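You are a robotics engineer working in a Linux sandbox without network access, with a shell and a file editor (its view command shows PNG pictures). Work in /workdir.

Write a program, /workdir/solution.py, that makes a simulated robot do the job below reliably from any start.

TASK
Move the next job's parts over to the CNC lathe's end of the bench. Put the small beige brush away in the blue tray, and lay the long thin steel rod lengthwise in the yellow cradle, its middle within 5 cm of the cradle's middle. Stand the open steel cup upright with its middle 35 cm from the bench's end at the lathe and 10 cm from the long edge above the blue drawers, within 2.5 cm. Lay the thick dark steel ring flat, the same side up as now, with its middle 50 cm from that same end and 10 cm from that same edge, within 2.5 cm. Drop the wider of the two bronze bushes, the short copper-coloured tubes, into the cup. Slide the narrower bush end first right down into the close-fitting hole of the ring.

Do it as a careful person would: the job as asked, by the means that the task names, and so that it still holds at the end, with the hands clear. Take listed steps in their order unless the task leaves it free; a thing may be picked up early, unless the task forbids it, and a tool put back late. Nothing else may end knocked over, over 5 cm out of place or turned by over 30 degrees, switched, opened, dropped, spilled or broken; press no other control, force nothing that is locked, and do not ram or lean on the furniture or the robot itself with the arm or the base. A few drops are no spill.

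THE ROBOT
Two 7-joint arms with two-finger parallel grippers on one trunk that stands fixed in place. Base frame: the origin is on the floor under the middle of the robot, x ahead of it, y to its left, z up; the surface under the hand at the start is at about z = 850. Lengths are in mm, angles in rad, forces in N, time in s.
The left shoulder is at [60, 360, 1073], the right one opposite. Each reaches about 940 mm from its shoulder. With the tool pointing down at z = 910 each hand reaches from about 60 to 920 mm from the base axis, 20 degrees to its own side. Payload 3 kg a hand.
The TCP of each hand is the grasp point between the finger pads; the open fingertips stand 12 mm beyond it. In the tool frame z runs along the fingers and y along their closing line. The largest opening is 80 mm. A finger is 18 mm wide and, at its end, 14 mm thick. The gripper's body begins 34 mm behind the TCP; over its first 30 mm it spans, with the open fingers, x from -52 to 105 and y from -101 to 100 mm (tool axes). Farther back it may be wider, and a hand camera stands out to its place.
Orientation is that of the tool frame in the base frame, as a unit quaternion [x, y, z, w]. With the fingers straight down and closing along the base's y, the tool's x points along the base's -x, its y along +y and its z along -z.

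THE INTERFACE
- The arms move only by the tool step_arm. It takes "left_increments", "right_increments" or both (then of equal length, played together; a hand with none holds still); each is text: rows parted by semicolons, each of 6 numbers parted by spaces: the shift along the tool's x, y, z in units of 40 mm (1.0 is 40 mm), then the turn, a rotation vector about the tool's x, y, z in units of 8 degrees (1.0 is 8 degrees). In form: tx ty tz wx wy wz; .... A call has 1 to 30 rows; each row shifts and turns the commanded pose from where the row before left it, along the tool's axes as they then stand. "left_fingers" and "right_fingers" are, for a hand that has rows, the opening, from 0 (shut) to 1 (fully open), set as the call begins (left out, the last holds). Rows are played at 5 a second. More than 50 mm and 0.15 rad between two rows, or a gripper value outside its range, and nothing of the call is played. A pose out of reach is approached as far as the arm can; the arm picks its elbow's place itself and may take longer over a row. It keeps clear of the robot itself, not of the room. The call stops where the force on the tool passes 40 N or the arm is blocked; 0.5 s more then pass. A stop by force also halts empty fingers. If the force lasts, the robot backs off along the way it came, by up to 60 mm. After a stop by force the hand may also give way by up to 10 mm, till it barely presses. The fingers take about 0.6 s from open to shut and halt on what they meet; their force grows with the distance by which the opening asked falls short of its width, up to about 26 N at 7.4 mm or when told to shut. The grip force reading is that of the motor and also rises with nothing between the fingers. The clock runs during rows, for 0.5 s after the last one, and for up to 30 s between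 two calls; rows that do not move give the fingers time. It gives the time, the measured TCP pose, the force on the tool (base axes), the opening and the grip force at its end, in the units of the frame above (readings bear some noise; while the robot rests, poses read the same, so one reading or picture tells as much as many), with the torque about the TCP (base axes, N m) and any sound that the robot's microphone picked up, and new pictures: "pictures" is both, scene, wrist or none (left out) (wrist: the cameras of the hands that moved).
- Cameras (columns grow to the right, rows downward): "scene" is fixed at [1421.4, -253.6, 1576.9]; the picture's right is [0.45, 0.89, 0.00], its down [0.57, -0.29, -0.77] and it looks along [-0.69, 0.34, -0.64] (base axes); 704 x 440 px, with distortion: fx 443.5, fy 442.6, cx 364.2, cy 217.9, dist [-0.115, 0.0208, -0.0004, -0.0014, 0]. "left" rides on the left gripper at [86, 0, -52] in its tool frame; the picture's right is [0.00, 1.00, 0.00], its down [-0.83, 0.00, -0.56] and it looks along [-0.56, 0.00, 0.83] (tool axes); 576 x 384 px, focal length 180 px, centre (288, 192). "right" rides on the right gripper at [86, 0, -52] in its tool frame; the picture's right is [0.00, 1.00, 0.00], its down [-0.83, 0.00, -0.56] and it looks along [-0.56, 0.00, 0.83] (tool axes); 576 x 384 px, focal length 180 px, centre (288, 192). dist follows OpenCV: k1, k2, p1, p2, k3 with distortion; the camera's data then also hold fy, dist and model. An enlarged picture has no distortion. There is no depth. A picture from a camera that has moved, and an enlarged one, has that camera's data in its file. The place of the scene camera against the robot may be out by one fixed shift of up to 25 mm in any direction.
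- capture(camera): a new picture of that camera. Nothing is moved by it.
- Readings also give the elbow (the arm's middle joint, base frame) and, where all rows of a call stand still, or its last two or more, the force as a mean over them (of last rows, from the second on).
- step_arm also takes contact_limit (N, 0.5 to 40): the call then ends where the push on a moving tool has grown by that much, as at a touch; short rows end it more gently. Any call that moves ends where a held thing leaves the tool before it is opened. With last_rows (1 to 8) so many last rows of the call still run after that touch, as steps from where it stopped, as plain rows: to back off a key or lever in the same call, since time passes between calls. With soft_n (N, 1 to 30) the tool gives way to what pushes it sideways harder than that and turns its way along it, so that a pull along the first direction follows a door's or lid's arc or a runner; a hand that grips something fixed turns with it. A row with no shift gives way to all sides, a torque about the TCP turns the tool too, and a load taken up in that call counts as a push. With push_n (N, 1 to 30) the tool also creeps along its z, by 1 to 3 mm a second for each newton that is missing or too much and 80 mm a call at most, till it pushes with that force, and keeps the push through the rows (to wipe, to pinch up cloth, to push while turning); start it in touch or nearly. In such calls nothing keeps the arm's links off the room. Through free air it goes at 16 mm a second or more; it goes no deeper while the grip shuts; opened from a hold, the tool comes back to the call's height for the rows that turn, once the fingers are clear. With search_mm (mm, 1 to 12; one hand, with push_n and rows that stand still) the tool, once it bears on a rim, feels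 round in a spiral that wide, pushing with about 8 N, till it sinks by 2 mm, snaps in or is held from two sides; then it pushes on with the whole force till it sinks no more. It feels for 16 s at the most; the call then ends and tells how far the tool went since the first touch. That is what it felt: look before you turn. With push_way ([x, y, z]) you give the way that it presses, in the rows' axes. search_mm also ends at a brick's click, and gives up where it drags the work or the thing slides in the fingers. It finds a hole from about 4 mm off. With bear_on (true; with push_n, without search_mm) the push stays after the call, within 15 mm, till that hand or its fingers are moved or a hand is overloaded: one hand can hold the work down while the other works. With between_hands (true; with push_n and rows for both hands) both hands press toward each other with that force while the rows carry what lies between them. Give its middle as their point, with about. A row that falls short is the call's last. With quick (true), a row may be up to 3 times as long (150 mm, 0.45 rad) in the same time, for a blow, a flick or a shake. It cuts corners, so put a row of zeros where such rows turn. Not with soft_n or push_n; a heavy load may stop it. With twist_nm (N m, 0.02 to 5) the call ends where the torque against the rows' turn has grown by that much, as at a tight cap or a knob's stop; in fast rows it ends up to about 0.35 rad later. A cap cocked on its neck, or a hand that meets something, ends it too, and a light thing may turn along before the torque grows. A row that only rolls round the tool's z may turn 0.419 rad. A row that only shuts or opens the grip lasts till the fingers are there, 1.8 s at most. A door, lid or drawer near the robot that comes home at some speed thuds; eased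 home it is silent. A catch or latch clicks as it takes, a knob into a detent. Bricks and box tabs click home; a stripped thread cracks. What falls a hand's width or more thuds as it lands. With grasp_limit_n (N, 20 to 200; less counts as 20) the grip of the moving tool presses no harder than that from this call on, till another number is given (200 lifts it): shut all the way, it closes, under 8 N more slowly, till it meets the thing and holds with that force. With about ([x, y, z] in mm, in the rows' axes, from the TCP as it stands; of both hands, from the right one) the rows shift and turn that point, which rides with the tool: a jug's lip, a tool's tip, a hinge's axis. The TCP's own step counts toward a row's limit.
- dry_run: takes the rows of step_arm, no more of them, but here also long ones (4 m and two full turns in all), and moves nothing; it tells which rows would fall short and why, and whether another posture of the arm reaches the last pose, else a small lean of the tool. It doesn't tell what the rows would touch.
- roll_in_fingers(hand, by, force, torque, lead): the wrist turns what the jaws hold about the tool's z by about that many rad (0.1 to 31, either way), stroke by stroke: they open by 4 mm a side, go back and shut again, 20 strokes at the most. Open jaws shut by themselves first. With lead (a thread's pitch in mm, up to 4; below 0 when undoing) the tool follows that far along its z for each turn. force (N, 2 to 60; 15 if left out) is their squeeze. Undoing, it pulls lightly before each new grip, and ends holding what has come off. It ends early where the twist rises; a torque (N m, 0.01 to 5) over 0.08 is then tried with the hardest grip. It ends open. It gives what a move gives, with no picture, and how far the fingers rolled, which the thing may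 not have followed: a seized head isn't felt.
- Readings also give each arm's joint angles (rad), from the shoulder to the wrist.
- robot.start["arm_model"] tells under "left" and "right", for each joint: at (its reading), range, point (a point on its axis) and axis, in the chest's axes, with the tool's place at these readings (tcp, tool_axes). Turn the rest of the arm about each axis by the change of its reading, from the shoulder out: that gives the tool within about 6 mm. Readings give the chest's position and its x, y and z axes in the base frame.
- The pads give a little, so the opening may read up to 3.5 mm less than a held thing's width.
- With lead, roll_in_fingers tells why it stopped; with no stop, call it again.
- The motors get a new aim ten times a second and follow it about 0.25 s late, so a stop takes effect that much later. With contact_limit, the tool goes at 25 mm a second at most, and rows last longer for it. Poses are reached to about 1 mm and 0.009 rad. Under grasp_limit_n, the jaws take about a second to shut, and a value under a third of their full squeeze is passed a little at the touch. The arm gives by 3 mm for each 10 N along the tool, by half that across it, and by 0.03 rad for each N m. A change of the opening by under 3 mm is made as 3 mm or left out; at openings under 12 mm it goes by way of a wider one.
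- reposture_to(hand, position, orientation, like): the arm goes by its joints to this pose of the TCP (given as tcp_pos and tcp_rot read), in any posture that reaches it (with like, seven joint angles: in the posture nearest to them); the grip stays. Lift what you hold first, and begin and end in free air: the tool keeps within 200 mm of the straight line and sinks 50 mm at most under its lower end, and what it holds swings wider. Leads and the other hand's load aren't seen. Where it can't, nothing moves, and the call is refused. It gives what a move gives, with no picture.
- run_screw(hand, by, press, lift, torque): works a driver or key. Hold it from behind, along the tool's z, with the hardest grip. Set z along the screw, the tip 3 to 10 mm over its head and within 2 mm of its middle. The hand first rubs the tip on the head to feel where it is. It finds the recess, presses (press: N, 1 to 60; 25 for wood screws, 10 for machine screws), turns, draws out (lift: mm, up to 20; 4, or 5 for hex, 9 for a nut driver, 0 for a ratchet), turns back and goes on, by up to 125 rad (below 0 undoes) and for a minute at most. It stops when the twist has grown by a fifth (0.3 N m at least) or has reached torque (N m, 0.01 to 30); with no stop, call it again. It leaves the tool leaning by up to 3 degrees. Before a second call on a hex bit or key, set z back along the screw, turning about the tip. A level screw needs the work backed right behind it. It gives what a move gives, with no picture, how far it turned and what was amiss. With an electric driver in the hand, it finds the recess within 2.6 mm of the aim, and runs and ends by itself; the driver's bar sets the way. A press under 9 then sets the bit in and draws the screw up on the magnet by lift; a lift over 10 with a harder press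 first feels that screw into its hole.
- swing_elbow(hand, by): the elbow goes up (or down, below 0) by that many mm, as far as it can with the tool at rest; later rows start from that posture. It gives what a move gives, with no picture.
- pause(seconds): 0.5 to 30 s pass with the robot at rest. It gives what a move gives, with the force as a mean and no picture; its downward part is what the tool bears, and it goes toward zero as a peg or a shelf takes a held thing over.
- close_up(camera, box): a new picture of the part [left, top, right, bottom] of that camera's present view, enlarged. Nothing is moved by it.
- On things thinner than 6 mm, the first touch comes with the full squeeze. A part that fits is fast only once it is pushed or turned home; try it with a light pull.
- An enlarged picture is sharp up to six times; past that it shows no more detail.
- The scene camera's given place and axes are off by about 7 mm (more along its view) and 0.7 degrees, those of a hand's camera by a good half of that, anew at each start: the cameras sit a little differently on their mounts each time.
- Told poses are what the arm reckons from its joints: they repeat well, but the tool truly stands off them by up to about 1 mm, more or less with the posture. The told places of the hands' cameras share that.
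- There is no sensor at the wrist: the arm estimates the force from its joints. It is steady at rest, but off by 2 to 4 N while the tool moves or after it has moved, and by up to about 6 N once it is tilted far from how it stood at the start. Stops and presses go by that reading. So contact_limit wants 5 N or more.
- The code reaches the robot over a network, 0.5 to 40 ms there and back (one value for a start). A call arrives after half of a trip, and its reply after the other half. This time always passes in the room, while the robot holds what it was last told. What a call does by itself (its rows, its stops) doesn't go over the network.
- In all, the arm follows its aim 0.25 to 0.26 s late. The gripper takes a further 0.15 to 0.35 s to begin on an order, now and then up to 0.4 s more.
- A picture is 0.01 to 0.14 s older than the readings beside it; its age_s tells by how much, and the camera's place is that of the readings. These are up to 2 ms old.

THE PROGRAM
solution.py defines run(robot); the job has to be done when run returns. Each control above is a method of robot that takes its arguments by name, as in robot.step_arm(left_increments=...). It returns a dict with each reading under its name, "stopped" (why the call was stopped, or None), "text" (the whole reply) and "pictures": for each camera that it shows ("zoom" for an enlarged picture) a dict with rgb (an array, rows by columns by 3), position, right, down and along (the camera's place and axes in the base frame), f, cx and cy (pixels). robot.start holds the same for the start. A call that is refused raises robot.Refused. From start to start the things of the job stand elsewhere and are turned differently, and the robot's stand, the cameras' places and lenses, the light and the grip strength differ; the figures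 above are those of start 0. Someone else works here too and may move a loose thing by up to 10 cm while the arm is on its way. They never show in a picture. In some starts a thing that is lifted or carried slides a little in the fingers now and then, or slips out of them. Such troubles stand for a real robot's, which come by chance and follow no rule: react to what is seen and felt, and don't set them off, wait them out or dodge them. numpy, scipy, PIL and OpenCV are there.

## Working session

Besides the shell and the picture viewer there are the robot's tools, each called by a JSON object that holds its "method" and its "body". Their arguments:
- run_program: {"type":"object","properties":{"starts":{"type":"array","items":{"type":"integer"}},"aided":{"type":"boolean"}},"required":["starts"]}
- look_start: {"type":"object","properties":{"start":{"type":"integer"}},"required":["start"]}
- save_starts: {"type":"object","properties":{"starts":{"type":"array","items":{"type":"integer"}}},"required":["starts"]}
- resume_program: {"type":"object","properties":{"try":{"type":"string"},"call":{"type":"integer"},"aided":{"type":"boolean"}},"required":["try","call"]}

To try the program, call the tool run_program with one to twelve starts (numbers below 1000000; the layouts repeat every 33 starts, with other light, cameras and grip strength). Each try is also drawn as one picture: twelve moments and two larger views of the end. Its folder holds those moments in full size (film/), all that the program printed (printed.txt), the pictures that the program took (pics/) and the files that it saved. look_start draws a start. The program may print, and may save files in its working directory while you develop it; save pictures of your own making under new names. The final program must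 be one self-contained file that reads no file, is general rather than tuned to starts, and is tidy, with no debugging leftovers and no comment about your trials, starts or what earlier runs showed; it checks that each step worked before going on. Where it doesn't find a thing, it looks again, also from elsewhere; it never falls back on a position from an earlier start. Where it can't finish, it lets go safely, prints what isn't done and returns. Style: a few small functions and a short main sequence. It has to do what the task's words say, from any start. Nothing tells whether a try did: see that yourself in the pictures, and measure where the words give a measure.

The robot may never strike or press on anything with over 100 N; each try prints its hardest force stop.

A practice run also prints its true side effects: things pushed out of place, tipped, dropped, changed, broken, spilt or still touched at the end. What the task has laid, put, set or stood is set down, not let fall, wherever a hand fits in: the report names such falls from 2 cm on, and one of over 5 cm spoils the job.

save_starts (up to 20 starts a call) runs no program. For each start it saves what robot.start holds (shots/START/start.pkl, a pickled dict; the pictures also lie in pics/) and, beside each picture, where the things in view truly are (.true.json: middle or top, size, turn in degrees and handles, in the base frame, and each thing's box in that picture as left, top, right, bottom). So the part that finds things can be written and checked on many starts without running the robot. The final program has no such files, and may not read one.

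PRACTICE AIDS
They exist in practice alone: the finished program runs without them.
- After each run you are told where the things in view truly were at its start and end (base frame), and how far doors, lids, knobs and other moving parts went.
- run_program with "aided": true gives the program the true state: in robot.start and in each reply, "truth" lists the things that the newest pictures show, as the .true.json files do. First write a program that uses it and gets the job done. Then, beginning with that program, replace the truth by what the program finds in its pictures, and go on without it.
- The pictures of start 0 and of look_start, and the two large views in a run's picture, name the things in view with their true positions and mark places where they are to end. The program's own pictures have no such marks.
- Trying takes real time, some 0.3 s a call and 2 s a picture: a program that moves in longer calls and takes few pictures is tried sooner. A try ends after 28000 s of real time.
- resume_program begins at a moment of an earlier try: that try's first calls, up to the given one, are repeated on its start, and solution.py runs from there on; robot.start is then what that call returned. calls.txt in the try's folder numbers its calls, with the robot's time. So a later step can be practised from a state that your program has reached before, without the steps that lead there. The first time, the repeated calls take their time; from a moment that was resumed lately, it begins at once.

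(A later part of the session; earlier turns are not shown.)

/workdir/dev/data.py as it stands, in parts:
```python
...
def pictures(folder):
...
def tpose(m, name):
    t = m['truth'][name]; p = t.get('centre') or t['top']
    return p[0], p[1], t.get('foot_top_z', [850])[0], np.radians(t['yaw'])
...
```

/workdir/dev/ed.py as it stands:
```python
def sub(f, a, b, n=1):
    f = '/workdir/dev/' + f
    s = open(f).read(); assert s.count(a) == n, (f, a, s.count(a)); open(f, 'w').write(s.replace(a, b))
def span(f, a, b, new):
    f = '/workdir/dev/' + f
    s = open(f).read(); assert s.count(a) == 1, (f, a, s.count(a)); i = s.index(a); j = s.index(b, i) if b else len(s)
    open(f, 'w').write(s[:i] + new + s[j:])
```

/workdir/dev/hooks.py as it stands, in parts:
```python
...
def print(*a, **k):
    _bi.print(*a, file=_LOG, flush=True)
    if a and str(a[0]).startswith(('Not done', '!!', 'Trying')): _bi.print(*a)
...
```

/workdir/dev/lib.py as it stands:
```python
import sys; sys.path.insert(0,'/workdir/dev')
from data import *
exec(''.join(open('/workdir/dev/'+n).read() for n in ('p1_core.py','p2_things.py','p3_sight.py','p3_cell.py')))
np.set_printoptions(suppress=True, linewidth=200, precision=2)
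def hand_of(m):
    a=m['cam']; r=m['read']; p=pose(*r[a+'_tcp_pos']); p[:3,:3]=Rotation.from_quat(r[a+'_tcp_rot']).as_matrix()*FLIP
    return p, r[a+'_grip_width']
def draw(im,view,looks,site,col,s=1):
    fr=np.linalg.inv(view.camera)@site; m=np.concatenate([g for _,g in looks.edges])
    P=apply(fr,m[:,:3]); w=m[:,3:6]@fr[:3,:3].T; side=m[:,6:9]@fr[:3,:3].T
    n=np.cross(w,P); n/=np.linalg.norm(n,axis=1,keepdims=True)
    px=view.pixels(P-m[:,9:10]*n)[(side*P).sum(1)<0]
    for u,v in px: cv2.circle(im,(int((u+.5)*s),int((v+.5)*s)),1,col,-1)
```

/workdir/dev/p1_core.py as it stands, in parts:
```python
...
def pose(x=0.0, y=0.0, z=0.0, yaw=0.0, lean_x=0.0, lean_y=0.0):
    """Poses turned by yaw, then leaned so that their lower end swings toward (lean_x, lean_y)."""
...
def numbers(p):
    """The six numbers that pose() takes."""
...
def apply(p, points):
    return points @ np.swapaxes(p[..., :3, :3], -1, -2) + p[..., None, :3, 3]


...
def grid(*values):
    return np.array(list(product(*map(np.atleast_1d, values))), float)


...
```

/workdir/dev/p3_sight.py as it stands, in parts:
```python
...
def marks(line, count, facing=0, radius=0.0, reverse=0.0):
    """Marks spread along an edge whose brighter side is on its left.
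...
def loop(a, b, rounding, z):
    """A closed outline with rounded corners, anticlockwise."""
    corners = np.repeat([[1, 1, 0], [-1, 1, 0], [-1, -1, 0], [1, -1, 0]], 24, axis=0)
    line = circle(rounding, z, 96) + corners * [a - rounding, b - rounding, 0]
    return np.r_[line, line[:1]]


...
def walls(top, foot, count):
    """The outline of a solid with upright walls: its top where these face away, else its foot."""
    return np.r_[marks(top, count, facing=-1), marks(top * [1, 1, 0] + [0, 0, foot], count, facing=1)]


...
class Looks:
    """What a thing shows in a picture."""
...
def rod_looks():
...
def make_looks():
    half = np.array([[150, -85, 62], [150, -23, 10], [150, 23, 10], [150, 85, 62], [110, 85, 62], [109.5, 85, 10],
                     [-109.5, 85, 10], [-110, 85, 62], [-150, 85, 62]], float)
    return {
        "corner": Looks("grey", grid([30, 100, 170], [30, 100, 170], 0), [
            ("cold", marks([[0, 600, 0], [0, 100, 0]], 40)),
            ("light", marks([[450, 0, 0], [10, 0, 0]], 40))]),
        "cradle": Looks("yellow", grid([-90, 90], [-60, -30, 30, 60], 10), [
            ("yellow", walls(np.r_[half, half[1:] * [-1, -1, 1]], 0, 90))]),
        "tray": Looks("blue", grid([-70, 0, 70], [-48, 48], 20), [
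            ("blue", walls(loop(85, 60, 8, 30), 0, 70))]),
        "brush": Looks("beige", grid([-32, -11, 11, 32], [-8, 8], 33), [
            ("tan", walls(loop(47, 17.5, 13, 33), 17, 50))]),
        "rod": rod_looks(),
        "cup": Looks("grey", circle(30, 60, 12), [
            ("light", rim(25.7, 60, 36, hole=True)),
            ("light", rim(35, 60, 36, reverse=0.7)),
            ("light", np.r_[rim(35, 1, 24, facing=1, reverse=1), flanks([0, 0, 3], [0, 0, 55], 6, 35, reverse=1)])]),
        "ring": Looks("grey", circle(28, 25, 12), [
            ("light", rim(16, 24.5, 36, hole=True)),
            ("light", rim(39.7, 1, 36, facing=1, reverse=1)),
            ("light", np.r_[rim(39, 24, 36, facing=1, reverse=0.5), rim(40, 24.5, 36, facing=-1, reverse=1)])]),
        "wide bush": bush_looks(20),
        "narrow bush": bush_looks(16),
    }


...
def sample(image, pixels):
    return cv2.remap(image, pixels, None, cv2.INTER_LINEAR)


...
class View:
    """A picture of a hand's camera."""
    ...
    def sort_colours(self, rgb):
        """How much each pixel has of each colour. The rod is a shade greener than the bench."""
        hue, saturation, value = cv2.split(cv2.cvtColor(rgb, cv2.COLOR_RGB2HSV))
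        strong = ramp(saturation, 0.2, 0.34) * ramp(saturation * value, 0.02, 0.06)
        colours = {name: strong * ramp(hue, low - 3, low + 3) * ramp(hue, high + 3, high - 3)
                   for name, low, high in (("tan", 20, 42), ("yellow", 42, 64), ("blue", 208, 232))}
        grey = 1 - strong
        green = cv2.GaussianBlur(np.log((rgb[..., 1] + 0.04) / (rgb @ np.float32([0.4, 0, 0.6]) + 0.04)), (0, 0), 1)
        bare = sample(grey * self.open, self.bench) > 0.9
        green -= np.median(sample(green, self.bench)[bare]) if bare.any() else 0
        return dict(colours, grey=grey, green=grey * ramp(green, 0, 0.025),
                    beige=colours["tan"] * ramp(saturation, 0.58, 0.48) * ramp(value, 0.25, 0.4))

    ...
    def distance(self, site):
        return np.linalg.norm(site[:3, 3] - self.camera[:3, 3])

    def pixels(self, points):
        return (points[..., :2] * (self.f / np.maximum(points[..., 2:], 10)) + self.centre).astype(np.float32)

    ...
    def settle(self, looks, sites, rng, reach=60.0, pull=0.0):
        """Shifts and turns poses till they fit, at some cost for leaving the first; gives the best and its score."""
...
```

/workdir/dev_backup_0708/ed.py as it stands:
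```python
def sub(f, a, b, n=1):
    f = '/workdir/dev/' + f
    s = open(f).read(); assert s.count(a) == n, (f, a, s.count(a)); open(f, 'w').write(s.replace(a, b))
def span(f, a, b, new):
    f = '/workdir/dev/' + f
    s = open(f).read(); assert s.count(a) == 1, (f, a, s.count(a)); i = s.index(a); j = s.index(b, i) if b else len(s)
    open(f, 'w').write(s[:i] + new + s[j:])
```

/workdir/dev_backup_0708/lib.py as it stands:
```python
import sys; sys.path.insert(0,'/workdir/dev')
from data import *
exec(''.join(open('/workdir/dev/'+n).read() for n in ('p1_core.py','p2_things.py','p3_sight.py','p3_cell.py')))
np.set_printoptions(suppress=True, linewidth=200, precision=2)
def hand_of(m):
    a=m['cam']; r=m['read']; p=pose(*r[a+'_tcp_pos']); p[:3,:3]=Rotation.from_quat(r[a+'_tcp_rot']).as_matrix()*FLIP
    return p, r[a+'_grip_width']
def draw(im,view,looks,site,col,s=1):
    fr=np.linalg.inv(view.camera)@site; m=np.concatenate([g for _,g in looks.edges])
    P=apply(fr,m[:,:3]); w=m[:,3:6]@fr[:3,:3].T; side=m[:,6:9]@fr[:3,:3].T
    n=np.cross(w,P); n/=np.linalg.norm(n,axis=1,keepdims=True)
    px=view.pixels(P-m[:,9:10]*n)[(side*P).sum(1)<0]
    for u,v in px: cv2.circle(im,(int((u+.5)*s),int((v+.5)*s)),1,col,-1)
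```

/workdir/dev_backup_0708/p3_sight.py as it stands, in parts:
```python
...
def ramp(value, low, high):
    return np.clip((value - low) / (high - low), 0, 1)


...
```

```bash
cd /workdir; export OMP_NUM_THREADS=1 OPENBLAS_NUM_THREADS=1; cp -r dev dev_backup_1400; python3 - <<'E'
import sys; sys.path.insert(0,'dev')
from ed import *
sub('p3_sight.py','''        "rod": rod_looks(),
''','''        "brush on its side": Looks("bristly", grid([-30, -15, 0, 15, 30], 10, 29), [
            ("tan", np.r_[marks([[-35, -16, 35], [35, -16, 35]], 18, facing=-1),
                          marks([[-35, -17, 2], [35, -17, 2]], 18, facing=1),
                          marks([[35, 4, 33], [-35, 4, 33]], 18)]),
            ("tan", np.r_[walls(np.array([[44, -15, 31], [44, 1, 31]]), 6, 6),
                          walls(np.array([[-44, 1, 31], [-44, -15, 31]]), 6, 6)])]),
        "brush on its back": Looks("bristly", grid([-28, -9, 9, 28], [-5, 5], 30), [
            ("tan", walls(loop(47, 17.5, 13, 19), 2, 50))]),
        "rod": rod_looks(),
''')
sub('p3_sight.py','''        return dict(colours, grey=grey, green=grey * ramp(green, 0, 0.025),
''','''        light = np.log(value + 0.05)
        rough = cv2.blur(np.abs(light - cv2.medianBlur(light, 5)), (5, 5))
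        return dict(colours, grey=grey, green=grey * ramp(green, 0, 0.025), bristly=ramp(rough, 0.01, 0.04), rough=rough,
''')
E
cat > dev/stance_test.py <<'E'
import sys; sys.path.insert(0,'/workdir/dev')
from lib import *
looks=make_looks(); rng=np.random.default_rng(0); ims=[]
names=['brush','brush on its side','brush on its back']
for arg in sys.argv[1:]:
    d,mx=arg.split(':'); tints={'left':[], 'right':[]}; k=0
    for f,c,m in pictures('runs/'+d):
        hand,w=hand_of(m); t=m['truth']['brush']; T=pose(*tpose(m,'brush'))
        if 'brush' not in m['seen'] or w<40 or np.linalg.norm(np.array(c['position'])-t['centre'])>330: continue
        if mx[0]=='t' and not t['tilt']: continue
        v=View(c,hand,w,np.zeros(6),tints[m['cam']])
        if v.distance(T)>v.range: continue
        out=[]
        for n,turn in ((0,0),(1,np.pi),(1,0),(2,0)):
            lk=looks[names[n]]
            site,sc=v.settle(lk,(T@pose(yaw=turn))[None],rng,25)
            sp=v.pixels(apply(np.linalg.inv(v.camera)@site[None],lk.spots))
            out.append((round(float(sc),2),round(float(sample(v.colours['rough'],sp).mean()),3),numbers(np.linalg.inv(T)@site)[:2].round()))
        print(d[-3:],m['n'],t['tilt'],int(v.distance(T)),[o[:2] for o in out],max(out,key=lambda o:o[0])[2])
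        k+=1
        if k>=int(mx[1:]): break
E
python3 dev/stance_test.py 027_start178:t10 027_start181:t12 027_start183:t12 027_start184:u8 025_start132:u8
```

```text
178 36 180 206 [(0.49, 0.043), (0.3, 0.025), (0.47, 0.043), (0.74, 0.043)] [-0.  1.]
178 38 180 209 [(0.48, 0.031), (0.41, 0.03), (0.45, 0.042), (0.79, 0.054)] [-1.  1.]
178 40 180 171 [(0.24, 0.03), (0.37, 0.03), (0.34, 0.036), (0.71, 0.056)] [-0.  1.]
178 43 180 233 [(0.51, 0.05), (0.48, 0.04), (0.31, 0.026), (0.79, 0.047)] [-0.  1.]
178 45 180 203 [(0.5, 0.048), (0.43, 0.041), (0.42, 0.042), (0.8, 0.045)] [-0.  2.]
178 47 180 154 [(0.22, 0.039), (0.38, 0.038), (0.4, 0.038), (0.76, 0.072)] [-0.  2.]
178 50 180 230 [(0.52, 0.047), (0.49, 0.041), (0.38, 0.029), (0.81, 0.053)] [-0.  1.]
178 52 180 197 [(0.52, 0.042), (0.47, 0.038), (0.46, 0.042), (0.83, 0.041)] [-1.  1.]
178 54 180 151 [(0.24, 0.039), (0.39, 0.03), (0.38, 0.06), (0.77, 0.071)] [0. 1.]
178 57 180 232 [(0.51, 0.045), (0.49, 0.036), (0.33, 0.028), (0.79, 0.047)] [-0.  1.]
181 37 90 216 [(0.42, 0.029), (0.76, 0.05), (0.12, 0.051), (0.14, 0.034)] [-6. -4.]
181 47 90 207 [(0.37, 0.034), (0.82, 0.054), (0.19, 0.019), (0.28, 0.039)] [-7. -1.]
181 49 90 271 [(0.44, 0.007), (0.79, 0.05), (0.28, 0.026), (0.34, 0.023)] [-7.  3.]
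181 51 90 209 [(0.37, 0.03), (0.81, 0.057), (0.07, 0.023), (0.31, 0.033)] [-7. -0.]
181 53 90 271 [(0.45, 0.023), (0.78, 0.054), (0.34, 0.026), (0.36, 0.025)] [-7.  3.]
181 55 90 216 [(0.37, 0.039), (0.82, 0.068), (0.15, 0.018), (0.33, 0.035)] [-7. -0.]
181 57 90 270 [(0.44, 0.02), (0.78, 0.044), (0.28, 0.025), (0.29, 0.023)] [-7.  3.]
181 59 90 198 [(0.36, 0.038), (0.79, 0.059), (0.07, 0.03), (0.32, 0.033)] [-7. -1.]
181 61 90 270 [(0.45, 0.019), (0.77, 0.052), (0.31, 0.025), (0.37, 0.029)] [-7.  3.]
181 63 90 180 [(0.32, 0.006), (0.8, 0.06), (0.06, 0.012), (0.3, 0.037)] [-7. -0.]
181 65 90 270 [(0.44, 0.019), (0.76, 0.048), (0.3, 0.024), (0.34, 0.026)] [-7.  2.]
181 67 90 211 [(0.37, 0.042), (0.81, 0.062), (0.07, 0.022), (0.33, 0.034)] [-7. -0.]
183 63 90 164 [(0.41, 0.028), (0.64, 0.048), (0.06, 0.022), (0.14, 0.032)] [ 2. -1.]
183 65 90 218 [(0.39, 0.012), (0.72, 0.103), (0.26, 0.02), (0.33, 0.053)] [ 0. -2.]
183 67 90 264 [(0.38, 0.029), (0.8, 0.05), (0.19, 0.017), (0.3, 0.03)] [-1.  1.]
183 70 90 210 [(0.34, 0.025), (0.83, 0.05), (0.07, 0.029), (0.33, 0.029)] [ 1. -1.]
183 80 90 293 [(0.38, 0.025), (0.77, 0.039), (0.55, 0.028), (0.31, 0.024)] [-3. -3.]
183 82 90 262 [(0.36, 0.027), (0.77, 0.042), (0.38, 0.022), (0.36, 0.032)] [-2. -4.]
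183 84 90 299 [(0.56, 0.009), (0.77, 0.107), (0.06, 0.035), (0.6, 0.034)] [ 0. -1.]
183 86 90 184 [(0.37, 0.046), (0.81, 0.06), (0.07, 0.015), (0.34, 0.037)] [2. 0.]
183 88 90 231 [(0.42, 0.034), (0.73, 0.132), (0.19, 0.022), (0.41, 0.043)] [-1. -2.]
183 90 90 192 [(0.37, 0.049), (0.79, 0.079), (0.07, 0.028), (0.35, 0.035)] [ 2. -0.]
183 92 90 228 [(0.42, 0.029), (0.73, 0.126), (0.26, 0.025), (0.4, 0.044)] [-1. -2.]
183 94 90 212 [(0.35, 0.046), (0.79, 0.078), (0.21, 0.02), (0.34, 0.05)] [-0.  1.]
184 18 0 283 [(0.0, 0.0), (0.0, 0.0), (0.0, 0.0), (0.0, 0.0)] [0. 0.]
184 26 0 188 [(0.83, 0.007), (0.02, 0.014), (0.0, 0.008), (0.0, 0.007)] [-2. -4.]
184 28 0 153 [(0.81, 0.006), (0.05, 0.016), (0.12, 0.014), (0.02, 0.012)] [-2. -4.]
184 43 0 197 [(0.85, 0.007), (0.0, 0.008), (0.15, 0.019), (0.0, 0.013)] [-3. -2.]
184 47 0 191 [(0.53, 0.006), (0.11, 0.019), (0.08, 0.018), (0.01, 0.014)] [4. 1.]
184 49 0 154 [(0.5, 0.007), (0.0, 0.008), (0.03, 0.018), (0.03, 0.014)] [-13.   3.]
184 62 0 186 [(0.81, 0.006), (0.46, 0.023), (0.65, 0.027), (0.14, 0.024)] [-1.  2.]
184 185 0 323 [(0.74, 0.006), (0.49, 0.036), (0.51, 0.036), (0.18, 0.026)] [-7.  2.]
132 14 0 266 [(0.0, 0.0), (0.0, 0.0), (0.0, 0.0), (0.0, 0.0)] [0. 0.]
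132 22 0 187 [(0.79, 0.009), (0.16, 0.019), (0.02, 0.015), (0.04, 0.014)] [-0.  5.]
132 24 0 152 [(0.74, 0.007), (0.19, 0.021), (0.08, 0.018), (0.07, 0.016)] [-1.  5.]
132 38 0 196 [(0.84, 0.008), (0.27, 0.019), (0.03, 0.016), (0.04, 0.023)] [-1.  5.]
132 42 0 163 [(0.51, 0.006), (0.4, 0.046), (0.02, 0.014), (0.05, 0.063)] [ 1. -2.]
132 44 0 144 [(0.36, 0.006), (0.53, 0.08), (0.15, 0.016), (0.11, 0.041)] [  7. -13.]
132 59 0 158 [(0.39, 0.007), (0.27, 0.023), (0.22, 0.021), (0.15, 0.012)] [-11.  -2.]
132 125 0 321 [(0.43, 0.006), (0.08, 0.013), (0.44, 0.028), (0.49, 0.028)] [14.  9.]
```

```bash
cd /workdir; export OMP_NUM_THREADS=1 OPENBLAS_NUM_THREADS=1; grep -n "BRUS" runs/025_start132/log.txt runs/027_start184/log.txt | cut -c1-110; cat dev/fuzz_plan.py; cat dev/plan_test.py
```

```text
runs/025_start132/log.txt:10:    [22] look r BRUS 0.8 [-0.5  0.7  0.  -0. ]
runs/025_start132/log.txt:11:    [24] look r BRUS 0.77 [-0.6  0.7  0.   0. ]
runs/025_start132/log.txt:15:    [38] look r BRUS 0.84 [-0.4 -0.1  0.  -0. ]
runs/025_start132/log.txt:17:    [42] look l BRUS 0.81 [-0.4 -0.7  0.  -0. ]
runs/025_start132/log.txt:18:    [44] look l BRUS 0.73 [-0.8 -0.7  0.  -0. ]
runs/025_start132/log.txt:21:    [59] look l BRUS 0.78 [-0.5  1.   0.   0. ]
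runs/027_start184/log.txt:11:    [26] look r BRUS 0.83 [-1.  -1.6  0.   0. ]
runs/027_start184/log.txt:12:    [28] look r BRUS 0.82 [-1.2 -1.6  0.   0. ]
runs/027_start184/log.txt:16:    [43] look r BRUS 0.84 [-1.4  0.1  0.   0. ]
runs/027_start184/log.txt:18:    [47] look l BRUS 0.64 [ 0.2  0.2  0.  -0. ]
runs/027_start184/log.txt:19:    [49] look l BRUS 0.71 [ 0.7  0.5  0.  -0. ]
runs/027_start184/log.txt:21:    [62] look l BRUS 0.72 [-3.  -0.   0.   3.1]
import sys; sys.argv, S = sys.argv[:1], sys.argv[1:]
exec(open('dev/plan_test.py').read().split("if __name__")[0])
def fits(cell, th, P, least):
    x, y = P[:2, 3] - cell.corner[:2, 3]
    return 20 < x < 330 and clearance(apply(P[None], th.footprint()), cell.others(th), BENCH - 5)[0] > least and apply(P, th.footprint())[:, 0].min() > cell.corner[0, 3] - 10
for seed in range(int(S[0]), int(S[1])):
    rng = np.random.default_rng(seed); cell = setup(seed % 20); out = []
    names = ['rod', 'cup', 'ring', 'wide bush', 'narrow bush']
    for n in rng.permutation(names):
        th = cell.things[n]
        for _ in range(50):
            a, d = rng.uniform(0, 6.3), rng.uniform(0, 100)
            P = pose(d * np.cos(a), d * np.sin(a)) @ th.pose @ pose(yaw=rng.uniform(-1, 1) if th.turns < 3 else 0)
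            if fits(cell, th, P, 12): th.pose = P; break
    start = {n: numbers(t.pose)[[0, 1, 3]].round(1).tolist() for n, t in cell.things.items()}
    t = time.time(); tr = work(cell)
    print(seed, len(out), '%.0fs' % (time.time() - t), tr or '', (start, out) if tr or len(out) > 10 else '', flush=True)
import pickle,json,sys,time,numpy as np
np.set_printoptions(suppress=True, linewidth=200)
exec(''.join(open('dev/'+f).read() for f in ['p1_core.py','p2_things.py','p3_sight.py','p3_cell.py','p4_job.py']))
NAMES = {"cradle": "yellow cradle", "tray": "bush tray", "brush": "small hand brush", "rod": "long drift", "cup": "steel housing",
         "ring": "ring gauge", "wide bush": "large bronze bush", "narrow bush": "small bronze bush"}
class R: pass
def shift(cell, arm, grasp, hand, goal):
    thing=goal.thing; arm.pose=hand
    land=best_landing(cell,arm,grasp,goal); extra=''
    if goal.deliver is slide_in:
        cost,land,side=best_dip(cell,arm,grasp,goal); extra=' dip %.1f'%cost
    cl=[clearance(apply(h[None],hand_points(thing.opening)),cell.others(thing),(h@np.linalg.inv(grasp))[2,3])[0] for h in (hand,land)]
    out.append('%s %s l%d c%d/%d r%d/%d'%(thing.name[:3],arm.name[0],np.degrees(np.linalg.norm(numbers(land)[4:])),*cl,arm.spare_reach(hand),arm.spare_reach(land))+extra)
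    cell.expect(thing,land@np.linalg.inv(grasp))
Cell.find=lambda s,t:0
def setup(s):
    r=R(); r.start=pickle.load(open(f'shots/{s}/start.pkl','rb'))
    T={t['name']:t for c in ['scene','left','right'] for t in json.load(open(f'shots/{s}/pics/000_{c}.true.json'))['things']}
    cell=Cell(r)
    for n,th in cell.things.items():
        t=T[NAMES[n]]; p=t.get('centre') or t['top']; th.pose=pose(p[0],p[1],t.get('foot_top_z',[850])[0],np.radians(t['yaw']) if th.turns<3 else 0)
    p=T['bench front strip']['top']; cell.corner=pose(p[0]-123,p[1]-700,BENCH)
    return cell
if __name__=='__main__':
  for s in map(int,sys.argv[1:]):
    out=[]; t=time.time(); tr=work(setup(s)); print(s,'|'.join(out),tr,'%.0fs'%(time.time()-t))
```

```bash
cd /workdir; ls; ls dev; wc -l dev/p*.py; cat dev/build.sh; cat dev/p1_core.py
```

```text
dev
dev_backup_0708
dev_backup_1400
pics
runs
shots
solution.py
start0
base.py
base2.py
build.sh
camstat.py
colours.py
corner_test.py
crop.py
crop2.py
data.py
e1.py
e2.py
e3.py
e4.py
ed.py
errs.py
ev.py
final_candidate1.py
fuzz_plan.py
hand.py
hooks.py
lib.py
log.sh
m1.png
m2.png
mont.py
oracle.pkl
oracle.py
p1_core.py
p2_things.py
p3_cell.py
p3_sight.py
p3_truth.py
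p4_job.py
plan_test.py
rect.py
replay.py
route_test.py
slips.py
stance_test.py
str_test.py
tab.py
wb_test.py
x_corner.py
x_data.py
x_drop.py
x_ins.py
x_ins2.py
x_ins3.py
x_probe.py
x_roll.py
x_true.py
  188 dev/p1_core.py
  260 dev/p2_things.py
  196 dev/p3_cell.py
  254 dev/p3_sight.py
   48 dev/p3_truth.py
  279 dev/p4_job.py
   26 dev/plan_test.py
 1251 total
#!/bin/bash
cd /workdir; cat dev/p1_core.py dev/p2_things.py dev/p3_sight.py dev/p3_cell.py dev/p4_job.py "$@" > solution.py; python3 -m pyflakes solution.py 2>/dev/null; python3 -c "import ast;ast.parse(open('solution.py').read())"
"""Moves the next job's parts to the lathe's end of the bench.

Lengths are in mm, angles in rad. A pose is a 4 x 4 matrix in the base frame. A hand's pose is
that of its TCP with z up from the fingers and x away from its camera.
"""
from contextlib import suppress
from dataclasses import dataclass, field, replace
from itertools import product

import cv2
import numpy as np
from scipy.ndimage import gaussian_filter1d
from scipy.optimize import least_squares
from scipy.sparse.csgraph import dijkstra
from scipy.spatial import KDTree
from scipy.spatial.transform import Rotation

BENCH = 850.0            # height of the bench top
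HOVER = 980.0            # height of an empty hand that travels
FLIP = np.array([-1.0, 1.0, -1.0])      # from a hand's axes to its tool's axes
HAND_CAMERA = np.array([-86.0, 0.0, 52.0, 1.0])     # its place in the hand's frame


class Trouble(Exception):
    """A step did not work."""


# ---------------------------------------------------------------- poses

def pose(x=0.0, y=0.0, z=0.0, yaw=0.0, lean_x=0.0, lean_y=0.0):
    """Poses turned by yaw, then leaned so that their lower end swings toward (lean_x, lean_y)."""
    x, y, z, yaw, lean_x, lean_y = np.broadcast_arrays(x, y, z, yaw, lean_x, lean_y)
    zero = np.zeros(x.size)
    turn = (Rotation.from_rotvec(np.c_[lean_y.ravel(), -lean_x.ravel(), zero])
            * Rotation.from_rotvec(np.c_[zero, zero, yaw.ravel()]))
    out = np.tile(np.eye(4), (x.size, 1, 1))
    out[:, :3, :3], out[:, :3, 3] = turn.as_matrix(), np.c_[x.ravel(), y.ravel(), z.ravel()]
    return out.reshape(x.shape + (4, 4))


def poses(*values):
    """The poses for all combinations of the given values."""
    return pose(*np.array(list(product(*map(np.atleast_1d, values))), float).T)


def numbers(p):
    """The six numbers that pose() takes."""
    swing = -p[..., :2, 2]
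    size = np.linalg.norm(swing, axis=-1, keepdims=True)
    lean = swing * np.arctan2(size, p[..., 2, 2:3]) / np.maximum(size, 1e-9)
    yaw = np.arctan2(p[..., 1, 0] - p[..., 0, 1], p[..., 0, 0] + p[..., 1, 1])
    return np.concatenate([p[..., :3, 3], yaw[..., None], lean], -1)


def apply(p, points):
    return points @ np.swapaxes(p[..., :3, :3], -1, -2) + p[..., None, :3, 3]


def raised(p, by):
    return pose(z=by) @ p


def apart(p, q):
    """The distance of two poses along the bench."""
    return np.linalg.norm(p[..., :2, 3] - q[..., :2, 3], axis=-1)


def wrap(angle):
    return (angle + np.pi) % (2 * np.pi) - np.pi


def ramp(value, low, high):
    return np.clip((value - low) / (high - low), 0, 1)


def grid(*values):
    return np.array(list(product(*map(np.atleast_1d, values))), float)


# ---------------------------------------------------------------- arms

class Arm:
    """One arm: its last readings, its reach and its moves."""
    UPPER_ARM, FOREARM, FOREARM_KINK, WRIST_UP, WRIST_BACK = 326.5, 392.5, 0.21, 207.0, 88.0
    ELBOW_UP = [0, -0.9, 0, 2.6, 0, 1.4, 0]

    def __init__(self, robot, name):
        self.robot, self.name = robot, name
        self.side = 1 if name == "left" else -1
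        self.shoulder = np.add(robot.start["chest position"], robot.start["arm_model"][name]["point"][0])
        self.rest = pose(340, self.side * 360, 1130)
        self.camera_error, self.tints = np.zeros(6), []
        self.gripped = None     # the width of what the fingers have shut on
        self.read(robot.start)

    def read(self, reply):
        self.pose = pose(*reply[self.name + "_tcp_pos"])
        self.pose[:3, :3] = Rotation.from_quat(reply[self.name + "_tcp_rot"]).as_matrix() * FLIP
        self.width = reply[self.name + "_grip_width"]
        self.twisted = np.abs(reply[self.name + "_joint angles"])[[0, 2, 4]].max() > 1.2

    def to_wrist(self, p):
        return p[..., :3, 3] + self.WRIST_UP * p[..., :3, 2] - self.shoulder

    def spare_reach(self, p):
        way = self.to_wrist(p)
        up = (way * p[..., :3, 2]).sum(-1)
        out = np.sqrt((way ** 2).sum(-1) - up ** 2)
        return self.UPPER_ARM + self.FOREARM - np.hypot(out - self.WRIST_BACK, up)

    def straightness(self, p):
        """From 0 to 1, how near the hand comes to the line of the forearm, where the wrist would flip."""
        x, y, up = np.moveaxis(self.to_wrist(p), -1, 0)
        out = np.hypot(x, y) - self.WRIST_BACK
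        far = np.hypot(out, up)
        cosine = (far ** 2 + self.FOREARM ** 2 - self.UPPER_ARM ** 2) / (2 * far * self.FOREARM)
        forearm = np.arctan2(out, -up) - np.arccos(np.minimum(cosine, 1)) - self.FOREARM_KINK
        lean = -(p[..., 0, 2] * x + p[..., 1, 2] * y) / np.hypot(x, y)
        return ramp(forearm - lean, 0.55, 0)

    def wrist(self, p):
        """The yaw at the middle of the last joint's range, and how far the pose is turned from it."""
        n = numbers(p)
        middle = np.arctan2(n[..., 1] - self.shoulder[1], n[..., 0] - self.shoulder[0]) - self.side * np.pi / 4
        return middle, wrap(n[..., 3] - middle)

    def play(self, rows, opening=None, **options):
        """Makes one call of step_arm; tells whether it ran to its end."""
        options[self.name + "_increments"] = ";".join(" ".join(f"{v:.5f}" for v in row) for row in rows)
        if opening is not None:
            options[self.name + "_fingers"], self.gripped = opening / 80, None
        try:
            reply = self.robot.step_arm(**options)
        except self.robot.Refused:
            return False
        self.read(reply)
        return not reply["stopped"]

    def move(self, goal, step=48.0, **options):
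        """Goes straight to a pose, easing in and out."""
        ends = np.array([self.pose, goal])
        first, last = np.c_[numbers(ends)[:, :3], sum(self.wrist(ends)), numbers(ends)[:, 4:]]
        way = last - first
        count = int(1.5 * max(np.linalg.norm(way[:3]) / step, np.linalg.norm(way[3:]) / 0.13)) + 2
        s = np.linspace(0, 1, count + 1)
        return self.follow(pose(*(first + np.outer(s * s * (3 - 2 * s), way)).T), **options)

    def follow(self, path, **options):
        """Goes through the poses; tells whether it got to the last one with no stop."""
        steps = np.linalg.inv(path[:-1]) @ path[1:]
        turns = np.degrees(Rotation.from_matrix(steps[:, :3, :3]).as_rotvec())
        rows = np.c_[steps[:, :3, 3] * FLIP / 40, turns * FLIP / 8]
        played = all(self.play(rows[i:i + 30], **options) for i in range(0, len(rows), 30))
        return played and np.linalg.norm(self.pose[:3, 3] - path[-1, :3, 3]) < 12

    def rise(self, height, **options):
        by = height - self.pose[2, 3]
        return by < 3 or self.move(raised(self.pose, by), step=20, **options)

    def travel(self, goal, **options):
        """Takes the empty hand to a pose by a way over everything on the bench."""
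        return self.rise(min(HOVER, goal[2, 3])) and self.move(goal, **options)

    def park(self):
        """Takes the empty hand back from the bench, and the arm into its plain posture."""
        self.travel(self.rest)
        with suppress(self.robot.Refused):
            self.read(self.robot.reposture_to(hand=self.name, position=self.rest[:3, 3].tolist(),
                                              orientation=[0, 1, 0, 0], like=self.ELBOW_UP))

    def grip(self, opening):
        self.play(np.zeros((4, 6)), opening)
        self.gripped = None if opening else self.width

    def holds(self):
        return self.gripped is not None and self.width > max(self.gripped - 5, 4)


def hand_points(opening):
    """Points on the underside of a hand with its fingers at this opening."""
    half = opening / 2
    finger = np.r_[grid([-9, 0, 9], [half, half + 7, half + 14], -12),
                   grid([-10, 10], half + 19, 13), grid([-10, 10], half + 24, 22)]
    body = np.r_[grid([-20, 0, 20], np.linspace(-101, 101, 21), 34), grid([-28, 28], np.linspace(-100, 100, 9), 95)]
    block = grid([29, 40, 52], [-17, 0, 17], 44)
    camera = np.r_[grid(-90, [-22, 0, 22], 46), grid([-106, -72, -50], [-22, 0, 22], 62)]
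    return np.r_[finger, finger * [1, -1, 1], body, block, camera]
```

```bash
cd /workdir; cat dev/p2_things.py
```

```text
# ---------------------------------------------------------------- things

@dataclass(eq=False)
class Thing:
    """A thing on the bench. Its own origin is the middle of its foot, its own x its long way."""
    name: str
    blocks: list                    # what it takes up: x, y, half length, half width, rounding, height
    turns: int = 2                  # in how many turns about z it looks the same
    floor: float = 0.0              # height of the floor on which it bears other things
    width: float = 0.0              # between the shut fingers
    opening: float = 0.0            # of the fingers that go round it
    lift: float = 25.0              # how far it keeps over everything when it is carried
    grasps: list = field(default_factory=list)      # the hand's pose in the thing's frame, and its cost
    pose: np.ndarray = None         # where it was last seen or put
    seen_from: float = np.inf       # how far off the camera was that gave this pose
    lost: bool = True               # whether it has to be looked for
    settled: bool = True            # whether it left the hand as it was meant to
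    blocked: list = field(default_factory=list)     # the poses of a hand that have not worked
    track: list = field(default_factory=list)       # its sightings since it last moved

    def turned(self, p):
        """For each pose, all those that look the same."""
        return p[..., None, :, :] @ pose(yaw=np.arange(self.turns) * 2 * np.pi / self.turns)

    def top(self):
        return np.array([[0.0, 0.0, self.blocks[0][5]]])

    def box(self):
        _, _, a, b, _, height = self.blocks[0]
        return grid([-a, a], [-b, b], [0, height])

    def footprint(self):
        _, _, a, b, rounding, _ = self.blocks[0]
        if rounding >= a:
            return circle(a, 0, 24)
        return grid(np.linspace(-a, a, int(a / 4)), [-b, 0, b], 0)


def circle(radius, z, count):
    angle = np.arange(count) * 2 * np.pi / count
    return np.c_[radius * np.cos(angle), radius * np.sin(angle), np.full(count, float(z))]


def grasps(along, across, height, leans, rolls=(0,), lean_cost=0.08):
    """Grasps with the middle of the pads at the given places, leaned by so many degrees."""
    found = []
    for x, y, lean, roll in grid(along, across, leans, rolls):
        hand = pose(x, y, height, 0, np.radians(lean), np.radians(roll)) @ pose(z=3.5)
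        lowest = apply(hand, hand_points(40))[:, 2].min()
        if lowest > -6:
            cost = lean_cost * abs(lean) + abs(roll) + ((x - np.mean(along)) / 30) ** 2
            found.append((raised(hand, max(0, 2 - lowest)), cost))
    return found


def round_thing(name, radius, height, **rest):
    return Thing(name, [(0, 0, radius, radius, radius, height)], turns=24, **rest)


def make_things():
    leans = (0, -8, 8, -16, 16)
    walls = [(0, s * 58.5, 85, 1.5, 0, 30) for s in (-1, 1)] + [(s * 83.5, 0, 1.5, 60, 0, 30) for s in (-1, 1)]
    wedges = [(a * 130, b * y, 20, half, 0, top) for a, b in product((-1, 1), repeat=2)
              for y, half, top in ((54, 31, 28), (64, 21, 45), (74, 11, 62))]
    return [
        Thing("cradle", [(0, 0, 150, 85, 0, 10)] + wedges, floor=10),
        Thing("tray", [(0, 0, 85, 60, 0, 4)] + walls, floor=4),
        Thing("brush", [(0, 0, 47.5, 18, 0, 34)], width=36, opening=56,
              grasps=grasps((-26, -13, 0, 13, 26), 0, 25, (0, -12, 12, -22, 22, 30, 38))),
        Thing("rod", [(0, 0, 150, 9, 0, 16)], turns=1, width=17, opening=40, lift=45,
              grasps=[(g @ pose(yaw=yaw), cost) for g, cost in grasps(-28, 0, 8, (0, -14, 14), (0, -7, 7))
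                      for yaw in (0, np.pi)]),
        round_thing("cup", 35, 60, floor=8, width=70, opening=80, lift=40,
                    grasps=grasps(0, 0, 37, leans, lean_cost=0.5)),
        round_thing("ring", 40, 25, width=26, opening=39, grasps=grasps(0, (-26.6, 26.6), 16, leans, lean_cost=0.5)),
        round_thing("wide bush", 20, 35, width=39, opening=58, grasps=grasps(0, 0, 27, leans, lean_cost=0.5)),
        round_thing("narrow bush", 16, 35, width=31.5, opening=50,
                    grasps=grasps(0, 0, 26.5, leans, lean_cost=3) + [(pose(z=41.5), 60)]),
    ]


# ---------------------------------------------------------------- planning

PLACES = {"cup": pose(100, 350), "ring": pose(100, 500)}      # from the long edge and from the lathe's end
RELAY_COST = 10


@dataclass
class Goal:
    """Where a thing is to go."""
    thing: Thing
    sites: callable                 # gives the poses that will do, with their costs
    reached: callable = None
    host: Thing = None              # what takes the thing up
    deliver: callable = None        # how it gets there, unless it is plainly set down
    first: "Goal" = None            # what has to hold before


def near_parts(points, things):
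    """For each part of the things: its top, the sets of points that come near it, and how far beside it they are."""
    flat = points[..., :2].astype(np.float32)
    middles = flat.mean(1)
    spread = np.linalg.norm(flat - middles[:, None], axis=-1).max(initial=0)
    for thing in things:
        for x, y, a, b, rounding, height in thing.blocks:
            block = (thing.pose @ pose(x, y)).astype(np.float32)
            near = np.linalg.norm(middles - block[:2, 3], axis=1) < spread + np.hypot(a, b) + 60
            out = np.abs((flat[near] - block[:2, 3]) @ block[:2, :2]) - np.float32([a, b]) + rounding
            yield block[2, 3] + height, near, np.hypot(*np.maximum(out, 0).transpose(2, 0, 1)) - rounding


def clearance(points, things, floor):
    """For each set of points, how near it comes to those parts of the things that stand over a floor."""
    least = np.full(len(points), 60.0)
    for top, near, beside in near_parts(points, things):
        if top > floor + 1:
            least[near] = np.minimum(least[near], np.maximum(beside, points[near, :, 2] - top).min(1))
    return least


def climb(points, things):
    """For each set of points, how far it has to rise to get over the things that are under or close beside it."""
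    most = np.zeros(len(points))
    for top, near, beside in near_parts(points, things):
        most[near] = np.maximum(most[near], (top - points[near, :, 2] - 2 * np.maximum(beside - 18, 0)).max(1))
    return most


def squeeze(room, least, ample):
    """A cost that grows as room gets short."""
    return np.where(room < least, np.inf, 10 * (np.maximum(ample - room, 0) / (ample - least)) ** 2)


def hover_over(hand):
    return raised(hand, np.maximum(HOVER - hand[..., 2, 3], 60))


def hand_costs(arm, thing, grasp, sites, others):
    """For each site of the thing, the best pose of a hand that has it in this grasp, and its cost."""
    hands = thing.turned(sites) @ grasp
    turn = arm.wrist(hands)[1]
    cost = (squeeze(np.minimum(arm.spare_reach(hands), arm.spare_reach(hover_over(hands)) + 4), 8, 40)
            + squeeze(2.86 - np.abs(turn), 0.15, 0.6) + 0.3 * np.abs(turn - arm.side * np.pi / 4)
            + 20 * arm.straightness(hands) ** 2)
    for blocked in thing.blocked:
        cost += 15 * (np.abs(hands - blocked)[..., :3, :] < [0.4, 0.4, 0.4, 10]).all((-1, -2))
    able = np.isfinite(cost)
    room = clearance(apply(hands[able], hand_points(thing.opening)), others, sites[:, 2, 3].min())
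    cost[able] += squeeze(room, 4, 22)
    best = np.arange(len(sites)), cost.argmin(1)
    return hands[best], cost[best]


def best_moves(arm, thing, fixed, fixed_costs, sites, others):
    """For each site, the best move of one arm between it and one of the fixed sites: cost, grasp, hand."""
    best = [(np.inf, None, None)] * len(sites)
    for grasp, grasp_cost in thing.grasps:
        hands, costs = hand_costs(arm, thing, grasp, fixed, others)
        i = (costs + fixed_costs).argmin()
        if np.isfinite(costs[i]):
            totals = grasp_cost + costs[i] + fixed_costs[i] + hand_costs(arm, thing, grasp, sites, others)[1]
            best = [old if old[0] <= total else (total, grasp, hands[i]) for old, total in zip(best, totals)]
    return best


def with_room(thing, sites, costs, others, least, ample):
    """Those sites that leave room round the thing, the best first, with their costs."""
    room = clearance(apply(sites, thing.footprint()), others, sites[:, 2, 3].min())
    costs = costs + squeeze(room, least, ample)
    order = np.argsort(costs)[:np.isfinite(costs).sum()]
    return sites[order], costs[order]


def free_sites(cell, thing):
    """Places on the bare bench between the arms."""
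    yaws = 0 if thing.turns > 2 else np.radians(np.arange(0, 360 // thing.turns, 15))
    sites = poses(cell.corner[0, 3] + np.arange(50, 280, 20), np.arange(-200, 201, 20), BENCH, yaws)
    sites = sites[np.min([apart(sites, cell.corner @ place) for place in PLACES.values()], axis=0) > 110]
    costs = (sites[:, 1, 3] / 150) ** 2 + ((sites[:, 0, 3] - cell.corner[0, 3] - 120) / 100) ** 2
    far = np.max([np.linalg.norm(sites[:, :2, 3] - arm.shoulder[:2], axis=1) for arm in cell.arms], axis=0)
    sites, costs = with_room(thing, sites, costs + squeeze(820 - far, 0, 60), cell.others(thing), 8, 45)
    return sites[:250], costs[:250]


def plan(cell, goal):
    """The next move toward a goal, or None: the arm, its grasp, its pose at the thing, and the goal of this move."""
    thing = goal.thing
    others, here = cell.others(thing), thing.pose[None]
    sites, costs = goal.sites()
    if not len(sites):
        return None
    options = []
    for arm in cell.arms:
        moves = best_moves(arm, thing, here, np.zeros(1), sites, others)
        options += [(cost + extra, arm, grasp, hand, goal) for (cost, grasp, hand), extra in zip(moves, costs)]
    spots, spot_costs = free_sites(cell, thing)
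    if min(option[0] for option in options) > RELAY_COST and len(spots):
        onward = np.min([[move[0] for move in best_moves(arm, thing, sites, costs, spots, others)]
                         for arm in cell.arms], axis=0) + spot_costs
        relay = Goal(thing, lambda: with_room(thing, spots, onward, cell.others(thing), 8, 12))
        for arm in cell.arms:
            moves = best_moves(arm, thing, here, np.zeros(1), spots, others)
            options += [(cost + extra + RELAY_COST, arm, grasp, hand, relay)
                        for (cost, grasp, hand), extra in zip(moves, onward)]
    cost, *move = min(options, key=lambda option: option[0])
    return move if np.isfinite(cost) else None


def aside(cell, thing):
    return Goal(thing, lambda: free_sites(cell, thing))


def plan_clearing(cell, goal):
    """The next move of a loose thing that is in the way of a goal."""
    for other in cell.others(goal.thing):
        if other.grasps and other is not goal.host:
            kept, other.pose = other.pose, None
            helps = plan(cell, goal)
            other.pose = kept
            move = helps and plan(cell, aside(cell, other))
            if move:
                return move
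    raise Trouble(f"no hand can bring the {goal.thing.name} to its place")


def best_landing(cell, arm, grasp, goal):
    """The pose in which the hand sets down what it holds."""
    sites, costs = goal.sites()
    if len(sites):
        hands, hand_cost = hand_costs(arm, goal.thing, grasp, sites, cell.others(goal.thing))
        total = costs + hand_cost + 0.3 * np.abs(arm.wrist(hands)[1] - arm.wrist(arm.pose)[1])
        if np.isfinite(total.min()):
            return hands[total.argmin()]
    raise Trouble(f"the {goal.thing.name} cannot be set down")


def route(cell, arm, thing, grasp, goal):
    """The poses on the bench by which a held thing gets to a goal, round other things rather than over them."""
    ends, size = np.array([arm.pose, goal]), np.array([20, 20, 0.25])
    first, last = numbers(ends @ np.linalg.inv(grasp))
    way = np.r_[last[:2] - first[:2], np.diff(sum(arm.wrist(ends)))] / size
    nodes = np.r_[[np.zeros(3), way], grid(*(np.arange(min(0, w) - 7, max(0, w) + 8) for w in way.round()))]
    x, y, yaw = (first[[0, 1, 3]] + nodes * size).T
    sites = pose(x, y, BENCH, yaw)
    hands = raised(sites @ grasp, 70)
    cost = (1 + (climb(apply(sites, thing.footprint()), cell.others(thing)) / (thing.lift / 2)) ** 3
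            + (np.maximum(np.abs(x - cell.corner[0, 3] - 250) - 170, 0) / 12) ** 3
            + 60 * arm.straightness(hands) ** 3
            + 1000 * ((arm.spare_reach(hands) < 8) | (np.abs(arm.wrist(hands)[1]) > 2.7)))
    graph = KDTree(nodes).sparse_distance_matrix(KDTree(nodes), 1.8, output_type="coo_matrix")
    graph.data *= cost[graph.row] + cost[graph.col]
    onward, path = dijkstra(graph, indices=1, return_predecessors=True)[1], [0]
    while path[-1] != 1:
        path.append(onward[path[-1]])
    run = np.r_[0, np.cumsum(np.linalg.norm(np.diff(nodes[path], axis=0), axis=1) + 0.001)]
    at = np.arange(-2, run[-1] + 2.5, 0.5)
    offsets = np.array([np.interp(at, run, values) for values in nodes[path].T]).T
    x, y, yaw = (first[[0, 1, 3]] + gaussian_filter1d(offsets, 1.5, axis=0, mode="nearest") * size).T
    return pose(x, y, BENCH, yaw, *np.linspace(first[4:], last[4:], len(at)).T)
```

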